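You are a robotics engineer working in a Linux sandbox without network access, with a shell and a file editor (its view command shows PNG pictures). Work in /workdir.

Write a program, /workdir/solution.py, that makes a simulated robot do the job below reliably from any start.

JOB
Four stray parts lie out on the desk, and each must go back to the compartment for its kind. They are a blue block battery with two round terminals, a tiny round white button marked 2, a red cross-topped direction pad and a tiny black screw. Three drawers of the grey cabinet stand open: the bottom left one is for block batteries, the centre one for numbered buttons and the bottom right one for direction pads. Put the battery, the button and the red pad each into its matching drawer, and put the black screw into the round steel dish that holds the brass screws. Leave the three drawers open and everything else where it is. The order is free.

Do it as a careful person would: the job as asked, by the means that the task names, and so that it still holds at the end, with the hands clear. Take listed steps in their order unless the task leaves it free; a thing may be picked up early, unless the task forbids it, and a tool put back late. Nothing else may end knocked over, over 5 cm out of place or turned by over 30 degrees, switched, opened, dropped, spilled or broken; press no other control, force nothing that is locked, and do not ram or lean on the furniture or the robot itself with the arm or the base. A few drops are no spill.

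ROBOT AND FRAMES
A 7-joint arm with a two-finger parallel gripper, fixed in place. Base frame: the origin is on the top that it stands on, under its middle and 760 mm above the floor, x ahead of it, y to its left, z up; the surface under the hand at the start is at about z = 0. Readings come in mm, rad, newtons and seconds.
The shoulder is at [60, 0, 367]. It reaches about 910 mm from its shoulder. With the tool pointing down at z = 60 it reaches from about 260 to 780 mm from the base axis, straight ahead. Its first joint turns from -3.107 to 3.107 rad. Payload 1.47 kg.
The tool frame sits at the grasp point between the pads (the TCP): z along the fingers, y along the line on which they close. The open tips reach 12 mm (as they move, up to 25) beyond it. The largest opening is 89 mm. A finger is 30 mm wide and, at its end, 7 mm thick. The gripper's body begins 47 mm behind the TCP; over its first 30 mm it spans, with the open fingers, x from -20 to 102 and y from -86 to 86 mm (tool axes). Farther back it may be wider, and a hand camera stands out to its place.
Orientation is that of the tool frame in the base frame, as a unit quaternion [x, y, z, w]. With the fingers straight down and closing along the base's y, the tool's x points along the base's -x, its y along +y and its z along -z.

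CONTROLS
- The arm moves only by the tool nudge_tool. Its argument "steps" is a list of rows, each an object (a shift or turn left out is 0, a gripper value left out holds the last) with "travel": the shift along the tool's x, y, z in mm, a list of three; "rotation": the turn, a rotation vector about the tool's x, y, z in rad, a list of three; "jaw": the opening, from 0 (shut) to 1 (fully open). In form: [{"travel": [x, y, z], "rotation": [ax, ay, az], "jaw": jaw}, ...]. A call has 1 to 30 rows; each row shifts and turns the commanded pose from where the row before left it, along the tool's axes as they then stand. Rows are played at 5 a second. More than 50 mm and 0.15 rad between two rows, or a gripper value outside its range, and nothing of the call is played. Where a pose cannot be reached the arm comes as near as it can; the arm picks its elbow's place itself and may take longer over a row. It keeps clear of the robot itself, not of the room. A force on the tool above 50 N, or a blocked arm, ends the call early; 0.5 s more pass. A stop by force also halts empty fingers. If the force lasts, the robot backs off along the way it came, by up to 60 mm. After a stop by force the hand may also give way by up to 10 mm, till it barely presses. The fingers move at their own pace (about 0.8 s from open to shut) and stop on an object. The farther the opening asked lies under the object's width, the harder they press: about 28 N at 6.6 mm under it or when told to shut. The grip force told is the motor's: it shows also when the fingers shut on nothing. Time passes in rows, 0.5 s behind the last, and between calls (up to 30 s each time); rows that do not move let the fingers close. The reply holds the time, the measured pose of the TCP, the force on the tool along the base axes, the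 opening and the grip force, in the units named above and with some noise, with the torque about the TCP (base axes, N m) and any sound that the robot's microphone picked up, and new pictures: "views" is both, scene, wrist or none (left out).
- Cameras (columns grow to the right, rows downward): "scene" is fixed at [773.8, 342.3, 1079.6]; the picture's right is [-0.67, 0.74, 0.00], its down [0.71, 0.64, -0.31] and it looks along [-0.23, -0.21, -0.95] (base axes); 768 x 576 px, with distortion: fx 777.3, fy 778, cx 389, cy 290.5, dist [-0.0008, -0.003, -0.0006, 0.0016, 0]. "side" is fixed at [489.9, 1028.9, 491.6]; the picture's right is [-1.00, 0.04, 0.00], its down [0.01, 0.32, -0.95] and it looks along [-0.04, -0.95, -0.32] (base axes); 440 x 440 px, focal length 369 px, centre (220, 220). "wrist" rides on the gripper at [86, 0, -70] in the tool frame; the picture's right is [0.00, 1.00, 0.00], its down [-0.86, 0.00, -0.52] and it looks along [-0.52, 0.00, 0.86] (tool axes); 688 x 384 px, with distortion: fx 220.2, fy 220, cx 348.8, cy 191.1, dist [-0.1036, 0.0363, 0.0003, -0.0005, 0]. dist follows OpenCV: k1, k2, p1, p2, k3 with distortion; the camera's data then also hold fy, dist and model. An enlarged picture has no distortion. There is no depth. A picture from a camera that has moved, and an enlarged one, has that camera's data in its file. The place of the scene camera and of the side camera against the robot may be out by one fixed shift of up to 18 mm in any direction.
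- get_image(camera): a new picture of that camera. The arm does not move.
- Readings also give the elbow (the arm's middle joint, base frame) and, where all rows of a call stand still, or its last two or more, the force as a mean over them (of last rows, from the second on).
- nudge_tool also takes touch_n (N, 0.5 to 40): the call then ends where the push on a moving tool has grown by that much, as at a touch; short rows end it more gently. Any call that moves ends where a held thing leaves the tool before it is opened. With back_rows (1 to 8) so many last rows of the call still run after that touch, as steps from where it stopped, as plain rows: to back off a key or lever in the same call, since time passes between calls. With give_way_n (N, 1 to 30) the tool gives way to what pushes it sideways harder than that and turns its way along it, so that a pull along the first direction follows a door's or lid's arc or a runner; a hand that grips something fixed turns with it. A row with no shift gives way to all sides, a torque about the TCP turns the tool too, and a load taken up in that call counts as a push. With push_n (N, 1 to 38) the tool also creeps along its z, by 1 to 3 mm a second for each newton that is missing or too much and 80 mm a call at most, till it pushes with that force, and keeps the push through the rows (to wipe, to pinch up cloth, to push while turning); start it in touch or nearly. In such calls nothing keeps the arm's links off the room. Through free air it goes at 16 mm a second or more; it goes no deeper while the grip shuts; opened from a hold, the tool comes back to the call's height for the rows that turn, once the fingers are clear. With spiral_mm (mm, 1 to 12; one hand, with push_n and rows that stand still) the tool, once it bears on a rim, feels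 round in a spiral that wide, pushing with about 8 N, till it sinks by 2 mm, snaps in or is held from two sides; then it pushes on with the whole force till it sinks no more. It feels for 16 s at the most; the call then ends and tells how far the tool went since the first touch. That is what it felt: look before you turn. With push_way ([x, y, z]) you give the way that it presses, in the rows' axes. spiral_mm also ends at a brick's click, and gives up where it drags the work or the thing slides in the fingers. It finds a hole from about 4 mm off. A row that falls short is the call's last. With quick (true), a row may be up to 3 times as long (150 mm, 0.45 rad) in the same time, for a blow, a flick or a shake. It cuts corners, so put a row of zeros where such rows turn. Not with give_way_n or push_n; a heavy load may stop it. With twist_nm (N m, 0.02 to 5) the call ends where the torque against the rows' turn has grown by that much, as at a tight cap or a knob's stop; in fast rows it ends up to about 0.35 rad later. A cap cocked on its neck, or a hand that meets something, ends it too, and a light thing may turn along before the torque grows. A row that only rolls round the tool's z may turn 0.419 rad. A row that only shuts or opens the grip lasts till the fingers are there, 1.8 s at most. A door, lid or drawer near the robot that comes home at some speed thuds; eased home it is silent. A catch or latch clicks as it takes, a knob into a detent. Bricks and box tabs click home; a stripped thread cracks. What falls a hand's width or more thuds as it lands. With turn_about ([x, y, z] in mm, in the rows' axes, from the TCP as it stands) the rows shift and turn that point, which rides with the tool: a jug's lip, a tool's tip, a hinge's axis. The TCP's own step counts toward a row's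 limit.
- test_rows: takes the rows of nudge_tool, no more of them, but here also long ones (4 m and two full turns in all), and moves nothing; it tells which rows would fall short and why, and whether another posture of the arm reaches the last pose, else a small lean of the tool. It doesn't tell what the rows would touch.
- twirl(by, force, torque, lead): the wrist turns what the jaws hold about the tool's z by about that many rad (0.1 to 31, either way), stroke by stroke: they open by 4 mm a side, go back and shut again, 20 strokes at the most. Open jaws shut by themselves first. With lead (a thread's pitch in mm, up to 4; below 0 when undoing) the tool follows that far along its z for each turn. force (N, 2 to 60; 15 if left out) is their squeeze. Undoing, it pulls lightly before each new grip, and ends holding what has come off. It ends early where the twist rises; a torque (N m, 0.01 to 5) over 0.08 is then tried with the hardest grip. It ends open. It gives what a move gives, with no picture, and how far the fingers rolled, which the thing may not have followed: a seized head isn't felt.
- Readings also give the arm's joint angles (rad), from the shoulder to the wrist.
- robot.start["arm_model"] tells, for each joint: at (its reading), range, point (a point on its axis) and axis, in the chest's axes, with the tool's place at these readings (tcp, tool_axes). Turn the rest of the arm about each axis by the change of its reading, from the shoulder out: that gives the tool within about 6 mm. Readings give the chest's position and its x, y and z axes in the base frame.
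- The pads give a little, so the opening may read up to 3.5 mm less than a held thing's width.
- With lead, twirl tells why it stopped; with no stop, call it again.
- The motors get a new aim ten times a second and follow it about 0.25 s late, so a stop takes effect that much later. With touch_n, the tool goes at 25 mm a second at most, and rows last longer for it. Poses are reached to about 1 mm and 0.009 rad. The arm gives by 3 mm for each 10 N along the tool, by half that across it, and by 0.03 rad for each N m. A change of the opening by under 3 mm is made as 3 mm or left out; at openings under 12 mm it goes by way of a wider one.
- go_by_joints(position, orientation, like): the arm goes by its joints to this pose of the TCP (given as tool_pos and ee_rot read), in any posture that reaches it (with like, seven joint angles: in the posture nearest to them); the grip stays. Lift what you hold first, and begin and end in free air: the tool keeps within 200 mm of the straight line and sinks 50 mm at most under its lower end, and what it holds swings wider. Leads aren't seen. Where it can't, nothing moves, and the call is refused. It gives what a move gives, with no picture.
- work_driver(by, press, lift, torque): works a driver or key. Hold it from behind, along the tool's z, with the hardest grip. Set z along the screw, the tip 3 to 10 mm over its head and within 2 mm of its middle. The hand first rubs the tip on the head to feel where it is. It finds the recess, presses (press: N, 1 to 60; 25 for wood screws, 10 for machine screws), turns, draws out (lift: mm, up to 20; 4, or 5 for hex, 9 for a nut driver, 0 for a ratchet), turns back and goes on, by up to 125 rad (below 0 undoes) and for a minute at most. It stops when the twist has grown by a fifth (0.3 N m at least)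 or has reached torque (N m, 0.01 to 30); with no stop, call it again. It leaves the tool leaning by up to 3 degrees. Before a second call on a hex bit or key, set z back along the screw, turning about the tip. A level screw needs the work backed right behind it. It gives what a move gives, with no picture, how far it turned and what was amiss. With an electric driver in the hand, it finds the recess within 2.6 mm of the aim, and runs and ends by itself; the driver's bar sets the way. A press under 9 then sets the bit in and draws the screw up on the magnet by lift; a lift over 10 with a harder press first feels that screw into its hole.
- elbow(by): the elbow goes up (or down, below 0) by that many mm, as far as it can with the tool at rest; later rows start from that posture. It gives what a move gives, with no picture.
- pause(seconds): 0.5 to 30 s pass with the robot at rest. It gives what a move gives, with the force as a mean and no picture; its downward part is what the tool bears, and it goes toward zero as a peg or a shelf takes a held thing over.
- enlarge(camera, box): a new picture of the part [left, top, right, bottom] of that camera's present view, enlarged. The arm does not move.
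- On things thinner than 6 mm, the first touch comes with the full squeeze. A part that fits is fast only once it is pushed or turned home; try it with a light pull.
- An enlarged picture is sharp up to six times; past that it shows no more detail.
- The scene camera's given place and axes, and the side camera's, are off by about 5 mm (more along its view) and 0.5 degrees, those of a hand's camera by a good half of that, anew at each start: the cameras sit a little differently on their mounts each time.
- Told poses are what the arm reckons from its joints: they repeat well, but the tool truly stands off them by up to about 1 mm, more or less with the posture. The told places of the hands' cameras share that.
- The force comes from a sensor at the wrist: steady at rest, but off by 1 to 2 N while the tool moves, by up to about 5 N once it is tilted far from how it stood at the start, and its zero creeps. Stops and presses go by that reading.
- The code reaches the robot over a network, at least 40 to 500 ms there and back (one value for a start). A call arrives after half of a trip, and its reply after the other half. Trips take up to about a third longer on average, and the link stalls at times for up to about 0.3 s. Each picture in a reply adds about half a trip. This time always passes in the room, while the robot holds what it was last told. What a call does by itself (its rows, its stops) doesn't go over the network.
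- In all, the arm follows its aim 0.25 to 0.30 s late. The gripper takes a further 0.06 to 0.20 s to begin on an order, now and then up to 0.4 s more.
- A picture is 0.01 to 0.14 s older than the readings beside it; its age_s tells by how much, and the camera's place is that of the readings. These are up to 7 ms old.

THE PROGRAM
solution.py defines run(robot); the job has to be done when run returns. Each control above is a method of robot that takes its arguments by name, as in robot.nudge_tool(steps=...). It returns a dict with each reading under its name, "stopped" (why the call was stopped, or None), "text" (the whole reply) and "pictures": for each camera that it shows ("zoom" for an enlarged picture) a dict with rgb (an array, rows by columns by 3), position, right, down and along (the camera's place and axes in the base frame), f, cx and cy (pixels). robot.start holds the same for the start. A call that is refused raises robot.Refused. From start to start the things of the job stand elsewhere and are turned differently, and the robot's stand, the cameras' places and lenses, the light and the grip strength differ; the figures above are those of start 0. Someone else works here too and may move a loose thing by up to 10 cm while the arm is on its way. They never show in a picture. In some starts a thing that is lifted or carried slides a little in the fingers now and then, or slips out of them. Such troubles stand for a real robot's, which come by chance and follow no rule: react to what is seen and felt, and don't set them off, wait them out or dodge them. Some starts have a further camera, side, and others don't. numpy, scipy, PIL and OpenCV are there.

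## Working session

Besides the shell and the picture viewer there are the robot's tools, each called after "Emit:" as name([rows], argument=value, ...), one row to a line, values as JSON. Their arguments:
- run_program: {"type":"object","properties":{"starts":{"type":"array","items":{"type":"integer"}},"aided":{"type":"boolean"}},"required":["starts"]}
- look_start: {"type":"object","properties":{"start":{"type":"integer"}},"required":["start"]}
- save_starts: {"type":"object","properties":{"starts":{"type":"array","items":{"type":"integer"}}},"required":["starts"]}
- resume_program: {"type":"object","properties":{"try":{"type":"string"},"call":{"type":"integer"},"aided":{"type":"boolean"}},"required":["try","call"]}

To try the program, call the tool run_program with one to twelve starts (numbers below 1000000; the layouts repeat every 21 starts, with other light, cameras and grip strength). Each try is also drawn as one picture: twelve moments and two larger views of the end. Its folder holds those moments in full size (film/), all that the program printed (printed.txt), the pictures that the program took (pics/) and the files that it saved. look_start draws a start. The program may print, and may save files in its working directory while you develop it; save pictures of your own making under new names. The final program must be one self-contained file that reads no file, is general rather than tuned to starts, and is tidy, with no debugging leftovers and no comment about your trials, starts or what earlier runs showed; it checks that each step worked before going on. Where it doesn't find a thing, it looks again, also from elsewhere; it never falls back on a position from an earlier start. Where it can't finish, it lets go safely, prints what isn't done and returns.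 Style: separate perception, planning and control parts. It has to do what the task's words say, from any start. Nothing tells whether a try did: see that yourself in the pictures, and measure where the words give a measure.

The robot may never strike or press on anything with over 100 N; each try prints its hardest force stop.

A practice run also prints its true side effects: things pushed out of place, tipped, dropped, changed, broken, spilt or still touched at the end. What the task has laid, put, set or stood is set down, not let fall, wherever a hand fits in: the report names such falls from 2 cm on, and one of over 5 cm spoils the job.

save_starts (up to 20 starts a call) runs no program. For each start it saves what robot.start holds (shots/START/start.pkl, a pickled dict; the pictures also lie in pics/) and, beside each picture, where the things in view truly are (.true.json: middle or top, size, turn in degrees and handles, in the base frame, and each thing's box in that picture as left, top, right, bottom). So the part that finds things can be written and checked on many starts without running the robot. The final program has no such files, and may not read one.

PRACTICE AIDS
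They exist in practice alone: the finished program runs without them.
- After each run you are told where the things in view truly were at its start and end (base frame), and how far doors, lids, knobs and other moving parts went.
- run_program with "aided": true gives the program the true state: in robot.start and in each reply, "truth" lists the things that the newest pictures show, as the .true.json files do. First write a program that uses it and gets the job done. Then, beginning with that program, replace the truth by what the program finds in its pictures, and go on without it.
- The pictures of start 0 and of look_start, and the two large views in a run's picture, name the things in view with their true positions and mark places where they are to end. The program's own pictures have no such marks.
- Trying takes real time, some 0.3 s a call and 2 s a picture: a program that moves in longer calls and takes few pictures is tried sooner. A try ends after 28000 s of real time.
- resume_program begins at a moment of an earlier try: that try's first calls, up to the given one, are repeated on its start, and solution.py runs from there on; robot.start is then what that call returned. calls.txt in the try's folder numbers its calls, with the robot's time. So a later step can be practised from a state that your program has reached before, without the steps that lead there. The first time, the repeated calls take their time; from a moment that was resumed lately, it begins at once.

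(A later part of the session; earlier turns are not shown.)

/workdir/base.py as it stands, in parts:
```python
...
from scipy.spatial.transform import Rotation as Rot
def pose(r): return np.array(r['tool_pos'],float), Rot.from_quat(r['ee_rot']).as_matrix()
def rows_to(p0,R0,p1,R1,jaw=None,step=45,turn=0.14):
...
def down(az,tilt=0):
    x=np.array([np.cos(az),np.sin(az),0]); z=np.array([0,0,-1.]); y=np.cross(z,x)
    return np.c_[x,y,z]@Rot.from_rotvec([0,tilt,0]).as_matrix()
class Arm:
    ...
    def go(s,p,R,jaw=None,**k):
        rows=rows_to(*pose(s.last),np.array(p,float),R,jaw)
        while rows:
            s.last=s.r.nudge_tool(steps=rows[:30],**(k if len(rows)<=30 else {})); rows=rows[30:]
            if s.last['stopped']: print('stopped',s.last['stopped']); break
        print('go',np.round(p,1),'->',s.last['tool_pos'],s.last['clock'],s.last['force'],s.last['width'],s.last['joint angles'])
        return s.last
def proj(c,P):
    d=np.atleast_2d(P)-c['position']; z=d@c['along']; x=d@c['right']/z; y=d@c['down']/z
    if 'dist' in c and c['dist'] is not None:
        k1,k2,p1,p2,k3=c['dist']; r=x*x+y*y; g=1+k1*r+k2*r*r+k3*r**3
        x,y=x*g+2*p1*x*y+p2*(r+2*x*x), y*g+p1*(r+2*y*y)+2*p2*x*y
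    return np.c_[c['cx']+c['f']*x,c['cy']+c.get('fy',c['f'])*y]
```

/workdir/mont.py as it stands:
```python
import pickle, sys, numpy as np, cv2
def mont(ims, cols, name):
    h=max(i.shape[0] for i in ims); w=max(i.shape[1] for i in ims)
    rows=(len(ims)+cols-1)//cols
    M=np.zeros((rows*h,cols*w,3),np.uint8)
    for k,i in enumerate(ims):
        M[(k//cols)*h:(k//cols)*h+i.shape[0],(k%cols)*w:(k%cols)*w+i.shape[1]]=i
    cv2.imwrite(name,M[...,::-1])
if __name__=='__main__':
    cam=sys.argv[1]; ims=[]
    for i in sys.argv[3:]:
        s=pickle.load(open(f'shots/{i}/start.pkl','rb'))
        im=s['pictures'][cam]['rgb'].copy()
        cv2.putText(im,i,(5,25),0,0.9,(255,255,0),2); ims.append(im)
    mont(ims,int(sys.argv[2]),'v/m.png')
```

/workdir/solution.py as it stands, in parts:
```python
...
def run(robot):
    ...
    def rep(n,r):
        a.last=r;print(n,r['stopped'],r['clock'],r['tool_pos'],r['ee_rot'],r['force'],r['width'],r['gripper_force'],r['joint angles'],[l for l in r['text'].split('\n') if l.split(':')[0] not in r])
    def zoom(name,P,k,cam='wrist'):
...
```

View /workdir/v/m.png

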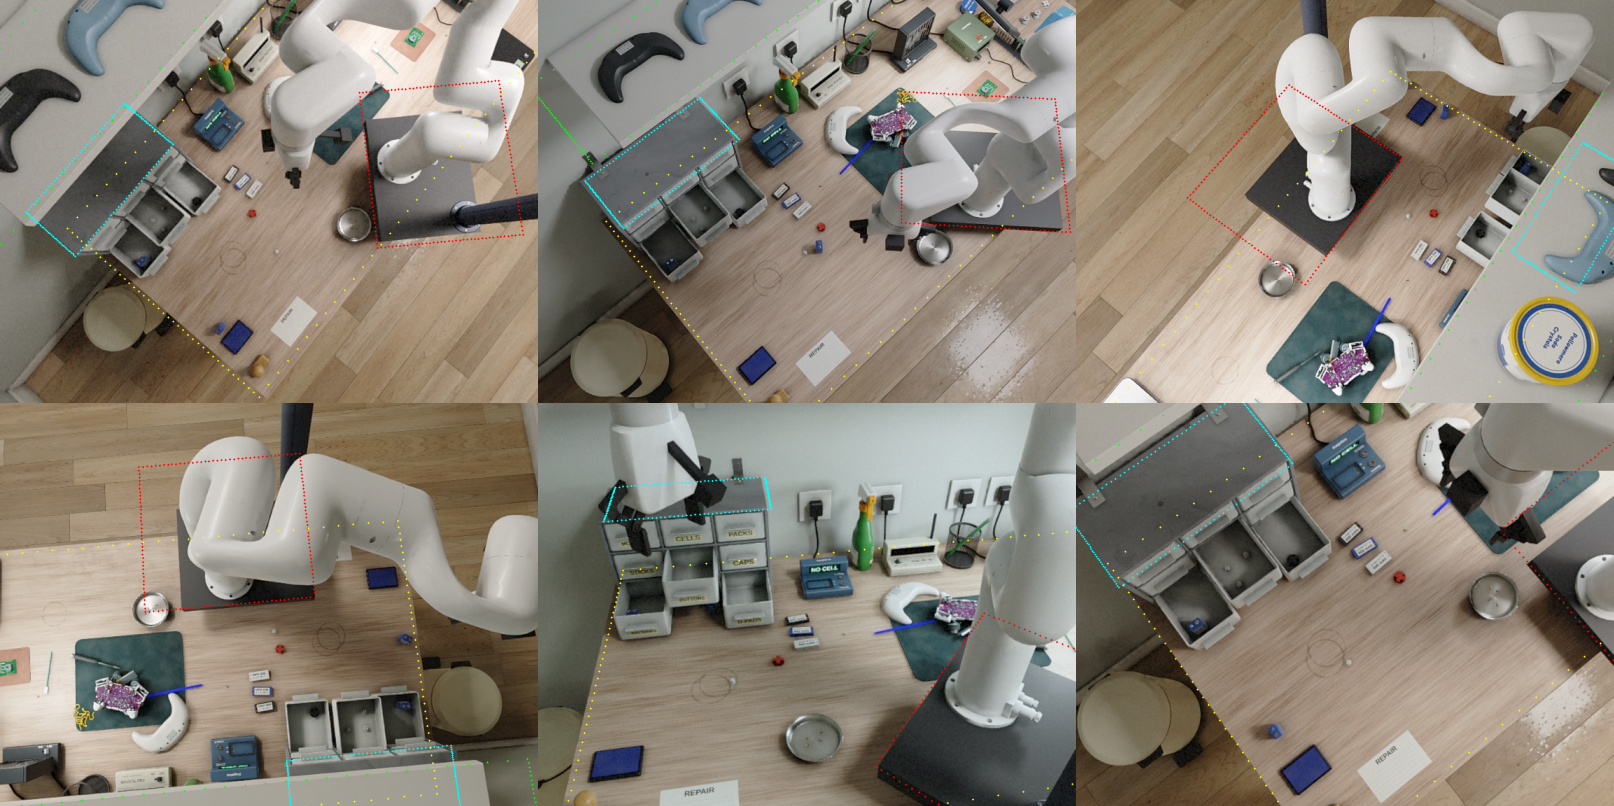

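Emit:
run_program(starts=[0], aided=true)

```text
start 0: the program ran to its end; ended at 32 s after 28 calls; force stops 0; side effects: none; picture: runs/005_start0/film.png
truly, at the start (base frame, mm): block battery middle [570.0, 398.0, 24.0], turned 11.0 degrees; bottom left spares cabinet drawer inside top [864.0, 198.0, 12.0], turned -135.0 degrees; face button middle [454.0, 144.0, 5.0], turned 61.0 degrees; middle middle spares cabinet drawer inside top [782.0, 116.0, 89.0], turned -135.0 degrees; red direction pad middle [591.0, 93.0, 4.0], turned -26.0 degrees; bottom right spares cabinet drawer inside top [700.0, 34.0, 12.0], turned -135.0 degrees; screw dish middle [245.0, 188.0, 12.0], turned 125.0 degrees; repair card middle [431.0, 460.0, 0.0], turned -135.0 degrees; rubber stamp middle [544.0, 573.0, 39.0], turned -135.0 degrees; open ink pad middle [601.0, 488.0, 6.0], turned -135.0 degrees
truly, at the end (base frame, mm): block battery middle [570.0, 398.0, 24.0], turned 11.0 degrees; bottom left spares cabinet drawer inside top [864.0, 198.0, 12.0], turned -135.0 degrees; face button middle [454.0, 144.0, 5.0], turned 61.0 degrees; middle middle spares cabinet drawer inside top [782.0, 116.0, 89.0], turned -135.0 degrees; red direction pad middle [591.0, 93.0, 4.0], turned -26.0 degrees; bottom right spares cabinet drawer inside top [700.0, 34.0, 12.0], turned -135.0 degrees; screw dish middle [245.0, 188.0, 12.0], turned 125.0 degrees; brass screw middle [255.0, 192.0, 16.0], turned 59.0 degrees; brass screw middle [246.0, 207.0, 16.0], turned -51.0 degrees; brass screw middle [232.0, 182.0, 16.0], turned 179.0 degrees; brass screw middle [244.0, 170.0, 16.0], turned 109.0 degrees; white cell pack middle [511.0, 57.0, 5.0], turned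 -132.0 degrees; repair card middle [431.0, 460.0, 0.0], turned -135.0 degrees; blue cell pack middle [544.0, 31.0, 5.0], turned -140.0 degrees; blue pry tool middle [362.0, -121.0, 4.0], turned -128.0 degrees; silver-faced rumble motor middle [268.0, -171.0, 12.0], turned -139.0 degrees
truly, parts that move: charge key slides from 0 (shut) to 2 (open) mm: -0 at the start, -0 to -0 on the way, -0 at the end; store key slides from 0 (shut) to 2 (open) mm: -0 at the start, -0 to -0 on the way, -0 at the end; isopropyl alcohol spray trigger turns from 0 (shut) to 20 (open) degrees: -0 at the start, -0 to -0 on the way, -0 at the end; bottom right spares cabinet drawer slides from 0 (shut) to 125 (open) mm: 120 at the start, 120 to 120 on the way, 120 at the end
463.9, -21.9, 60.4] 6.2 [0.0, 0.2, 0.0] 22.3 [0.175, 0.408, -0.185, 2.47, 0.274, 0.276, 0.525]
[{'name': 'small screw', 'centre': [463.0, -21.0, 2.0], 'size': [4.0, 4.0, 7.0], 'yaw': -135.0, 'tilt': 81, 'foot_top_z': [-1.0, 4.0]}]
go [463 -21  32] -> [463.2, -20.3, 32.5] 8.3 [0.0, 0.0, 0.3] 13.1 [0.148, 0.503, -0.141, 2.443, 0.309, 0.208, 0.506]
touch stopped in row 9: the force on the tool changed by as much as was asked; the commanded pose now lies on the row's line, as far along as the tool got 11.0 [462.8, -20.6, 25.2] [0.924, -0.383, 0.001, 0.002] [0.1, 0.1, 0.5] 13.1 0.5 [0.134, 0.525, -0.127, 2.438, 0.316, 0.19, 0.497] []
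still None 12.2 [462.7, -20.7, 25.2] [0.924, -0.383, 0.001, 0.002] [0.1, -0.1, 0.5] 13.1 0.3 [0.134, 0.525, -0.127, 2.438, 0.316, 0.19, 0.499] []
up None 13.1 [462.5, -20.5, 26.4] [0.924, -0.383, 0.001, 0.002] [0.0, 0.0, 0.1] 13.1 0.1 [0.136, 0.522, -0.129, 2.44, 0.316, 0.192, 0.499] []
shut None 14.7 [463.4, -21.0, 27.7] [0.924, -0.383, 0.002, 0.002] [0.2, -0.4, 3.2] 0.0 20.8 [0.138, 0.518, -0.131, 2.44, 0.314, 0.194, 0.501] []
[]
up None 16.7 [462.5, -20.9, 70.1] [0.924, -0.382, 0.001, 0.002] [0.0, -0.1, 0.1] 0.0 20.3 [0.211, 0.375, -0.22, 2.478, 0.25, 0.305, 0.552] []
[]
up None 18.7 [462.6, -20.6, 160.6] [0.924, -0.383, 0.002, 0.002] [0.0, -0.2, -0.2] 0.0 20.5 [0.297, 0.089, -0.342, 2.491, 0.045, 0.565, 0.703] []
gbj None 21.1 [261.1, 200.2, 159.5] [0.946, 0.325, -0.001, 0.0] [-0.3, -0.2, 0.0] 0.0 20.7 [0.726, -0.286, 0.063, 2.896, 0.038, 0.532, 0.093] []
[]
go [260 200  50] -> [259.6, 199.8, 51.1] 24.0 [-0.2, -0.1, 0.1] 0.0 [0.744, 0.244, 0.016, 2.875, -0.089, 0.024, 0.187]
touch stopped in row 7: the force on the tool changed by as much as was asked; the commanded pose now lies on the row's line, as far along as the tool got 26.0 [259.4, 200.1, 41.8] [0.946, 0.325, -0.001, 0.0] [-0.2, -0.1, 0.8] 0.0 20.3 [0.759, 0.291, 0.002, 2.864, -0.093, -0.012, 0.19] []
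up None 27.0 [259.2, 199.8, 43.1] [0.946, 0.325, -0.001, 0.0] [-0.1, 0.0, 0.1] 0.0 20.5 [0.757, 0.286, 0.003, 2.866, -0.091, -0.009, 0.19] []
open None 28.1 [259.2, 199.8, 43.1] [0.946, 0.325, -0.001, 0.0] [-0.2, 0.0, 0.2] 12.8 0.0 [0.757, 0.286, 0.003, 2.866, -0.091, -0.009, 0.19] []
up None 29.5 [258.4, 199.9, 118.1] [0.946, 0.325, 0.0, -0.001] [-0.5, -0.3, -0.3] 12.8 0.1 [0.675, -0.106, 0.124, 2.916, 0.045, 0.332, 0.096] []
open None 31.0 [258.5, 199.8, 118.6] [0.946, 0.325, -0.001, 0.0] [-0.2, 0.0, 0.1] 71.3 0.0 [0.677, -0.108, 0.124, 2.916, 0.045, 0.335, 0.094] []
[]
```

```bash
cd /workdir; head -4 runs/005_start0/printed.txt | cut -c1-900; head -5 runs/005_start0/calls.txt | cut -c1-250; python3 - <<'E'
import pickle, cv2, numpy as np
from mont import mont
S=pickle.load(open('runs/005_start0/S.pkl','rb'))
Z=lambda n:S[n]['pictures']['zoom']['rgb']
g=lambda im:cv2.resize((255*(im/255.)**0.6).astype(np.uint8),None,fx=.7,fy=.7,interpolation=cv2.INTER_AREA)
mont([g(Z(n)) for n in ('pre','held0','held','held2','dish')],3,'v/m.png')
E
```

```text
gbj None 4.2 [462.6, -20.8, 199.5] [0.924, -0.384, -0.002, 0.0] [0.0, -0.1, -0.1] 88.7 0.2 [0.267, -0.01, -0.319, 2.457, -0.003, 0.696, 0.738] []
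{'stopped': None, 'text': 'would fall short: row 2 (row 2: the arm is stretched; short by 231.0 mm and 0.0 rad; no clear posture reaches the last pose from here)', 'would fall short': 'row 2 (row 2: the arm is stretched; short by 231.0 mm and 0.0 rad; no clear posture reaches the last pose from here)', 'truth': [{'name': 'block battery', 'centre': [570.0, 398.0, 24.0], 'size': [26.0, 18.0, 48.0], 'yaw': 11.0, 'tilt': 0, 'foot_top_z': [0.0, 49.0]}, {'name': 'bottom left spares cabinet drawer inside', 'top': [864.0, 198.0, 12.0], 'size': [102.0, 145.0], 'yaw': -135.0}, {'name': 'face button', 'centre': [454.0, 144.0, 5.0], 'size': [12.0, 12.0, 10.0], 'yaw': 61.0, 'tilt': 0, 'foot_top_z': [0.0, 10.0]}, {'name': 'middle middle spares cabinet drawer inside', 'top': [782.0, 116.0, 89.0], 'size': [102.0, 145.0], 'yaw': -135.0}, {'name': 'red direction pad', 'centre': [591.0, 93.0, 4.0], 'size':
{'stopped': None, 'text': 'every row is in reach', 'every row is in reach': '', 'truth': [{'name': 'block battery', 'centre': [570.0, 398.0, 24.0], 'size': [26.0, 18.0, 48.0], 'yaw': 11.0, 'tilt': 0, 'foot_top_z': [0.0, 49.0]}, {'name': 'bottom left spares cabinet drawer inside', 'top': [864.0, 198.0, 12.0], 'size': [102.0, 145.0], 'yaw': -135.0}, {'name': 'face button', 'centre': [454.0, 144.0, 5.0], 'size': [12.0, 12.0, 10.0], 'yaw': 61.0, 'tilt': 0, 'foot_top_z': [0.0, 10.0]}, {'name': 'middle middle spares cabinet drawer inside', 'top': [782.0, 116.0, 89.0], 'size': [102.0, 145.0], 'yaw': -135.0}, {'name': 'red direction pad', 'centre': [591.0, 93.0, 4.0], 'size': [25.0, 25.0, 8.0], 'yaw': -26.0, 'tilt': 0, 'foot_top_z': [0.0, 9.0]}, {'name': 'bottom right spares cabinet drawer inside', 'top': [700.0, 34.0, 12.0], 'size': [102.0, 145.0], 'yaw': -135.0}, {'name': 'screw dish', 'centre
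go [463 -21  60] -> [463.9, -21.9, 60.4] 6.2 [0.0, 0.2, 0.0] 22.3 [0.175, 0.408, -0.185, 2.47, 0.274, 0.276, 0.525]
1 4.2 s go_by_joints
2 4.4 s test_rows
3 4.6 s test_rows
4 6.2 s nudge_tool
5 6.4 s get_image
```

View /workdir/v/m.png

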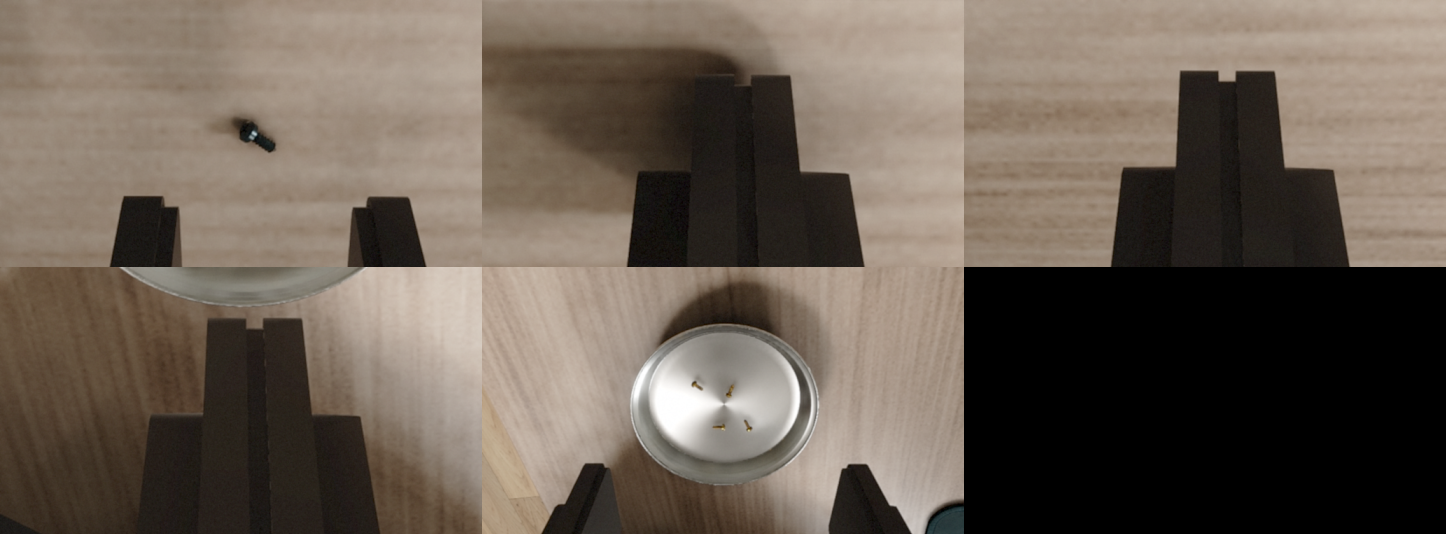

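```bash
cd /workdir; cat base.py > solution.py; cat >> solution.py <<'E'
def run(robot):
    a=Arm(robot); S={}; d=np.array([1.79,-2.8,2.25])
    def rep(n,r):
        a.last=r;print(n,(r['stopped'] or '')[:60],r['tool_pos'],r['force'],r['width'],r['gripper_force'],[l for l in r['text'].split('\n') if l.split(':')[0] not in r])
    def zoom(name,P,k,cam='wrist'):
        c=dict(robot.start['pictures']['wrist']);p0,R0=pose(robot.start);p,R=pose(a.last)
        c['position']=p+R@(R0.T@(c['position']-p0)+d)
        for kk in('right','down','along'): c[kk]=R@R0.T@c[kk]
        H,Wd=c['rgb'].shape[:2]
        q=proj(c,P)[0]; w=Wd/k;h=H/k
        l=np.clip(q[0]-w/2,0,Wd-w);t=np.clip(q[1]-h/2,0,H-h)
        r=robot.enlarge(camera=cam,box=[float(l),float(t),float(l+w),float(t+h)]); r['pose']=pose(a.last); r['w']=a.last['width']; S[name]=r
        z=dict(r['pictures']['zoom']);z['position']=z['position']+R@d
        print([(t['centre'],t['yaw'],t['tilt']) for t in r['truth'] if 'small' in t['name']])
        return z
    def find(name,P):
        z=zoom(name,P,6)
        A,B=np.meshgrid(np.arange(-15,15,.1),np.arange(-15,15,.1));G=np.c_[A.ravel()+P[0],B.ravel()+P[1],np.full(A.size,1.7)]
        q=proj(z,G).reshape(*A.shape,2).astype(np.float32);im=cv2.remap(z['rgb'],q[...,0],q[...,1],cv2.INTER_LINEAR,borderValue=(255,255,255))[...,0]
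        m=cv2.morphologyEx((im<0.3*np.median(im)).astype(np.uint8),cv2.MORPH_CLOSE,np.ones((9,9)))
        n,L,st,ce=cv2.connectedComponentsWithStats(m);k=min([k for k in range(1,n) if 500<st[k,4]<5000],key=lambda k:np.linalg.norm(ce[k]-150))
        pts=G[L.ravel()==k,:2];w,V=np.linalg.eigh(np.cov(pts.T));az=np.arctan(V[1,1]/V[0,1]);print('found',pts.mean(0),np.degrees(az),np.sqrt(w*12))
        return np.r_[pts.mean(0),2],az
    R=down(np.radians(-45));quat=lambda R:Rot.from_matrix(R).as_quat().tolist()
    rep('gbj',robot.go_by_joints(position=[463,-21,200],orientation=quat(R),like=[-0.05,0,0,2.2,0,0.9,0.74]))
    P=np.array([463,-21,2.])
    for k,(mode,off,rot) in enumerate((('plain',0,0),('push',0,0),('push',10,0),('plain',10,0),('push',0,90))):
        a.go(P+[0,0,60],R,0.4);P,az=find('pre%d'%k,P);R=down(az+np.radians(rot)*(1 if az<0 else -1))
        a.go(P-off*R[:,0]+[0,0,40],R,0.16);a.go(P-off*R[:,0]+[0,0,28],R,0.16)
        rep('touch',robot.nudge_tool(steps=[{'travel':[0,0,1]}]*12,touch_n=2.5))
        if mode=='push': rep('shut',robot.nudge_tool(steps=[{},{},{},{'jaw':0},{}],push_n=3))
        else: rep('shut',robot.nudge_tool(steps=[{'jaw':0}]))
        rep('up',robot.nudge_tool(steps=[{'travel':[0,0,-10]}]*4))
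        zoom('held%d'%k,P+[0,0,40],6)
        rep('down',robot.nudge_tool(steps=[{'travel':[0,0,34]}]))
        rep('touch',robot.nudge_tool(steps=[{'travel':[0,0,1]}]*12,touch_n=1.5))
        rep('open',robot.nudge_tool(steps=[{'travel':[0,0,-1]},{'jaw':0.2}]))
    pickle.dump(S,open('S.pkl','wb'))
E
sed -i "s/^        print('go'.*/        pass/" solution.py
```

```text
(no output)
```

Emit:
run_program(starts=[0], aided=true)

```text
start 0: the program crashed; ended at 21 s after 14 calls; force stops 0; side effects: none; picture: runs/006_start0/film.png
truly, at the start (base frame, mm): block battery middle [570.0, 398.0, 24.0], turned 11.0 degrees; bottom left spares cabinet drawer inside top [864.0, 198.0, 12.0], turned -135.0 degrees; face button middle [454.0, 144.0, 5.0], turned 61.0 degrees; middle middle spares cabinet drawer inside top [782.0, 116.0, 89.0], turned -135.0 degrees; red direction pad middle [591.0, 93.0, 4.0], turned -26.0 degrees; bottom right spares cabinet drawer inside top [700.0, 34.0, 12.0], turned -135.0 degrees; screw dish middle [245.0, 188.0, 12.0], turned 125.0 degrees; repair card middle [431.0, 460.0, 0.0], turned -135.0 degrees; rubber stamp middle [544.0, 573.0, 39.0], turned -135.0 degrees; open ink pad middle [601.0, 488.0, 6.0], turned -135.0 degrees
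truly, at the end (base frame, mm): block battery middle [570.0, 398.0, 24.0], turned 11.0 degrees; bottom left spares cabinet drawer inside top [864.0, 198.0, 12.0], turned -135.0 degrees; face button middle [454.0, 144.0, 5.0], turned 61.0 degrees; middle middle spares cabinet drawer inside top [782.0, 116.0, 89.0], turned -135.0 degrees; red direction pad middle [591.0, 93.0, 4.0], turned -26.0 degrees; bottom right spares cabinet drawer inside top [700.0, 34.0, 12.0], turned -135.0 degrees; small screw middle [444.0, -7.0, 2.0], turned 154.0 degrees; screw dish middle [245.0, 188.0, 12.0], turned 125.0 degrees; white cell pack middle [511.0, 57.0, 5.0], turned -132.0 degrees; blue cell pack middle [544.0, 31.0, 5.0], turned -140.0 degrees; black cell pack middle [576.0, 4.0, 5.0], turned -129.0 degrees; blue pry tool middle [362.0, -121.0, 4.0], turned -128.0 degrees; charger minus contact pin middle [578.0, -125.0, 25.0], slid to -0.0 (shut 0.0, open 2.0); charge key middle [552.0, -150.0, 27.0], slid to -0.0 (shut 0.0, open 2.0); charger plus contact pin middle [586.0, -134.0, 25.0], slid to -0.0 (shut 0.0, open 2.0); store key middle [571.0, -169.0, 27.0], slid to -0.0 (shut 0.0, open 2.0)
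truly, parts that move: charge key slides from 0 (shut) to 2 (open) mm: -0 at the start, -0 to -0 on the way, -0 at the end; store key slides from 0 (shut) to 2 (open) mm: -0 at the start, -0 to -0 on the way, -0 at the end; isopropyl alcohol spray trigger turns from 0 (shut) to 20 (open) degrees: -0 at the start, -0 to -0 on the way, -0 at the end; bottom right spares cabinet drawer slides from 0 (shut) to 125 (open) mm: 120 at the start, 120 to 120 on the way, 120 at the end; charger minus contact pin slides from 0 (shut) to 2 (open) mm: -0 at the start, -0 to -0 on the way, -0 at the end; charger plus contact pin slides from 0 (shut) to 2 (open) mm: -0 at the start, -0 to -0 on the way, -0 at the end
gbj  [463.1, -20.8, 199.8] [-0.2, -0.1, -0.2] 88.7 0.2 []
[([463.0, -21.0, 2.0], -135.0, 81)]
found [465.42380056 -22.27069614] 2.684686465978392 [2.88298004 7.6962471 ]
touch stopped in row 7: the force on the tool changed by as much a [465.0, -21.9, 25.3] [0.0, 0.0, 0.3] 14.0 0.1 []
shut  [464.9, -21.9, 25.2] [-0.2, -0.1, 0.2] 3.6 25.2 []
up  [464.8, -21.9, 65.8] [0.2, 0.1, 0.0] 3.6 25.1 []
[([463.0, -22.0, 42.0], -150.0, 82)]
down stopped in row 1: the held thing left the tool; the commande [464.3, -22.7, 31.1] [-0.2, 0.2, 0.1] 0.0 23.1 []
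touch stopped in row 9: the force on the tool changed by as much a [464.7, -22.6, 24.2] [0.0, 0.1, 0.8] 0.0 22.6 []
open  [464.8, -22.7, 25.3] [-0.1, 0.0, -0.1] 18.0 0.1 []
[([444.0, -7.0, 2.0], 154.0, 81)]
Traceback (most recent call last):
  File "solution.py", line 58, in run
    a.go(P+[0,0,60],R,0.4);P,az=find('pre%d'%k,P);R=down(az+np.radians(rot)*(1 if az<0 else -1))
                                ~~~~^^^^^^^^^^^^^
  File "solution.py", line 51, in find
    n,L,st,ce=cv2.connectedComponentsWithStats(m);k=min([k for k in range(1,n) if 500<st[k,4]<5000],key=lambda k:np.linalg.norm(ce[k]-150))
                                                    ~~~^^^^^^^^^^^^^^^^^^^^^^^^^^^^^^^^^^^^^^^^^^^^^^^^^^^^^^^^^^^^^^^^^^^^^^^^^^^^^^^^^^^^
ValueError: min() iterable argument is empty
```

```bash
cd /workdir; sed -i 's/np.arange(-15,15,.1),np.arange(-15,15,.1)/np.arange(-40,40,.1),np.arange(-40,40,.1)/; s/ce\[k\]-150/ce[k]-400/; s/z=zoom(name,P,6)/z=zoom(name,P,3)/' solution.py
sed -i "s/(('plain',0,0),('push',0,0),('push',10,0),('plain',10,0),('push',0,90))/(('plain',0,0),('plain',0,0),('push',0,0),('push',10,0),('plain',10,0),('push',0,90))/; s/rep('down',robot.nudge_tool(steps=\[{'travel':\[0,0,34\]}\]))/rep('down',robot.nudge_tool(steps=[{'travel':[0,0,34\/4]}]*4))/" solution.py
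```

```text
(no output)
```

Emit:
run_program(starts=[0], aided=true)

```text
start 0: the program ran to its end; ended at 99 s after 67 calls; force stops 0; side effects: none; picture: runs/007_start0/film.png
truly, at the start (base frame, mm): block battery middle [570.0, 398.0, 24.0], turned 11.0 degrees; bottom left spares cabinet drawer inside top [864.0, 198.0, 12.0], turned -135.0 degrees; face button middle [454.0, 144.0, 5.0], turned 61.0 degrees; middle middle spares cabinet drawer inside top [782.0, 116.0, 89.0], turned -135.0 degrees; red direction pad middle [591.0, 93.0, 4.0], turned -26.0 degrees; bottom right spares cabinet drawer inside top [700.0, 34.0, 12.0], turned -135.0 degrees; screw dish middle [245.0, 188.0, 12.0], turned 125.0 degrees; repair card middle [431.0, 460.0, 0.0], turned -135.0 degrees; rubber stamp middle [544.0, 573.0, 39.0], turned -135.0 degrees; open ink pad middle [601.0, 488.0, 6.0], turned -135.0 degrees
truly, at the end (base frame, mm): block battery middle [570.0, 398.0, 24.0], turned 11.0 degrees; bottom left spares cabinet drawer inside top [864.0, 198.0, 12.0], turned -135.0 degrees; face button middle [454.0, 144.0, 5.0], turned 61.0 degrees; middle middle spares cabinet drawer inside top [782.0, 116.0, 89.0], turned -135.0 degrees; red direction pad middle [591.0, 93.0, 4.0], turned -26.0 degrees; bottom right spares cabinet drawer inside top [700.0, 34.0, 12.0], turned -135.0 degrees; small screw middle [526.0, -14.0, 2.0], turned 72.0 degrees; screw dish middle [245.0, 188.0, 12.0], turned 125.0 degrees; white cell pack middle [511.0, 57.0, 5.0], turned -132.0 degrees; blue cell pack middle [544.0, 31.0, 5.0], turned -140.0 degrees; black cell pack middle [576.0, 4.0, 5.0], turned -129.0 degrees; blue pry tool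 middle [362.0, -121.0, 4.0], turned -128.0 degrees; charger minus contact pin middle [578.0, -125.0, 25.0], slid to -0.0 (shut 0.0, open 2.0); charge key middle [552.0, -150.0, 27.0], slid to -0.0 (shut 0.0, open 2.0); store key middle [571.0, -169.0, 27.0], slid to -0.0 (shut 0.0, open 2.0); cell charger middle [598.0, -145.0, 29.0], turned -135.0 degrees
truly, parts that move: charge key slides from 0 (shut) to 2 (open) mm: -0 at the start, -0 to -0 on the way, -0 at the end; store key slides from 0 (shut) to 2 (open) mm: -0 at the start, -0 to -0 on the way, -0 at the end; isopropyl alcohol spray trigger turns from 0 (shut) to 20 (open) degrees: -0 at the start, -0 to -0 on the way, -0 at the end; bottom right spares cabinet drawer slides from 0 (shut) to 125 (open) mm: 120 at the start, 120 to 120 on the way, 120 at the end; charger minus contact pin slides from 0 (shut) to 2 (open) mm: -0 at the start, -0 to -0 on the way, -0 at the end
1, -20.7, 26.2] [-0.1, 0.0, -0.1] 18.0 0.0 []
[([462.0, -21.0, 2.0], -70.0, 81)]
found [465.00789462 -19.82699595] 5.075218879197169 [2.50739861 7.25564349]
touch stopped in row 7: the force on the tool changed by as much a [465.3, -19.7, 25.5] [-0.3, -0.1, 0.3] 14.0 0.2 []
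shut  [465.1, -20.4, 24.7] [0.7, 0.3, 2.5] 3.6 25.1 []
up  [464.7, -19.7, 63.2] [-0.1, -0.1, -0.3] 3.6 25.3 []
[([461.0, -20.0, 41.0], -74.0, 81)]
down  [465.2, -19.4, 29.4] [0.0, -0.1, 0.1] 3.6 25.0 []
touch stopped in row 7: the force on the tool changed by as much a [464.9, -19.6, 24.7] [0.0, -0.5, 0.4] 3.6 25.5 []
open  [465.0, -19.7, 25.7] [-0.2, -0.1, 0.1] 18.0 0.1 []
[([461.0, -20.0, 2.0], -74.0, 81)]
found [464.66091186 -19.04589989] 7.312572526510512 [2.48849631 7.34863214]
touch stopped in row 7: the force on the tool changed by as much a [454.8, -20.5, 25.4] [-0.2, -0.1, 0.3] 14.0 0.0 []
shut  [455.0, -20.6, 24.9] [-0.7, -0.3, 3.0] 3.6 25.2 []
up  [454.2, -20.3, 64.4] [0.1, -0.3, -0.4] 3.6 25.4 []
[([460.0, -19.0, 41.0], -79.0, 81)]
down  [454.9, -20.3, 30.2] [-0.2, -0.2, -0.1] 3.6 25.5 []
touch stopped in row 8: the force on the tool changed by as much a [454.5, -20.5, 24.9] [-0.1, -0.2, -0.1] 3.6 25.1 []
open  [454.4, -20.1, 25.9] [-0.3, 0.0, -0.3] 18.0 0.0 []
[([460.0, -19.0, 2.0], -79.0, 81)]
found [463.80509644 -17.79122227] 7.511514442483979 [2.47402283 7.34383421]
touch stopped in row 7: the force on the tool changed by as much a [453.8, -19.6, 25.3] [0.1, -0.2, 0.4] 14.0 0.1 []
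shut  [453.7, -19.6, 25.2] [-0.1, -0.2, 0.1] 4.0 25.7 []
up  [452.9, -18.9, 65.4] [-0.2, -0.4, -0.3] 4.0 25.4 []
[([460.0, -17.0, 42.0], -57.0, 81)]
down  [454.1, -19.5, 31.5] [-0.3, -0.3, -0.4] 3.6 25.4 []
touch stopped in row 9: the force on the tool changed by as much a [453.9, -19.1, 24.7] [0.1, 0.0, 0.3] 3.6 25.4 []
open  [453.8, -19.4, 25.8] [0.0, 0.0, -0.1] 18.0 0.0 []
[([460.0, -18.0, 2.0], -42.0, 81)]
found [463.4608972  -17.06770398] 2.740147397397388 [2.51351226 7.04237327]
touch stopped in row 7: the force on the tool changed by as much a [463.4, -17.0, 25.2] [-0.2, 0.1, 0.4] 14.0 0.1 []
shut  [463.8, -16.9, 26.9] [0.9, -0.4, 1.6] 0.7 23.0 []
up  [462.6, -17.2, 66.5] [-0.1, 0.0, 0.0] 0.4 22.9 []
[]
down stopped in row 4: the held thing left the tool; the commande [462.8, -16.9, 32.7] [-0.3, 0.0, 0.0] 0.0 22.0 []
touch stopped in row 1: the held thing left the tool; the commande [462.5, -16.9, 31.5] [-0.1, -0.2, 0.0] 0.0 21.7 []
open  [462.9, -17.0, 32.6] [0.1, 0.2, 0.0] 18.0 0.0 []
```

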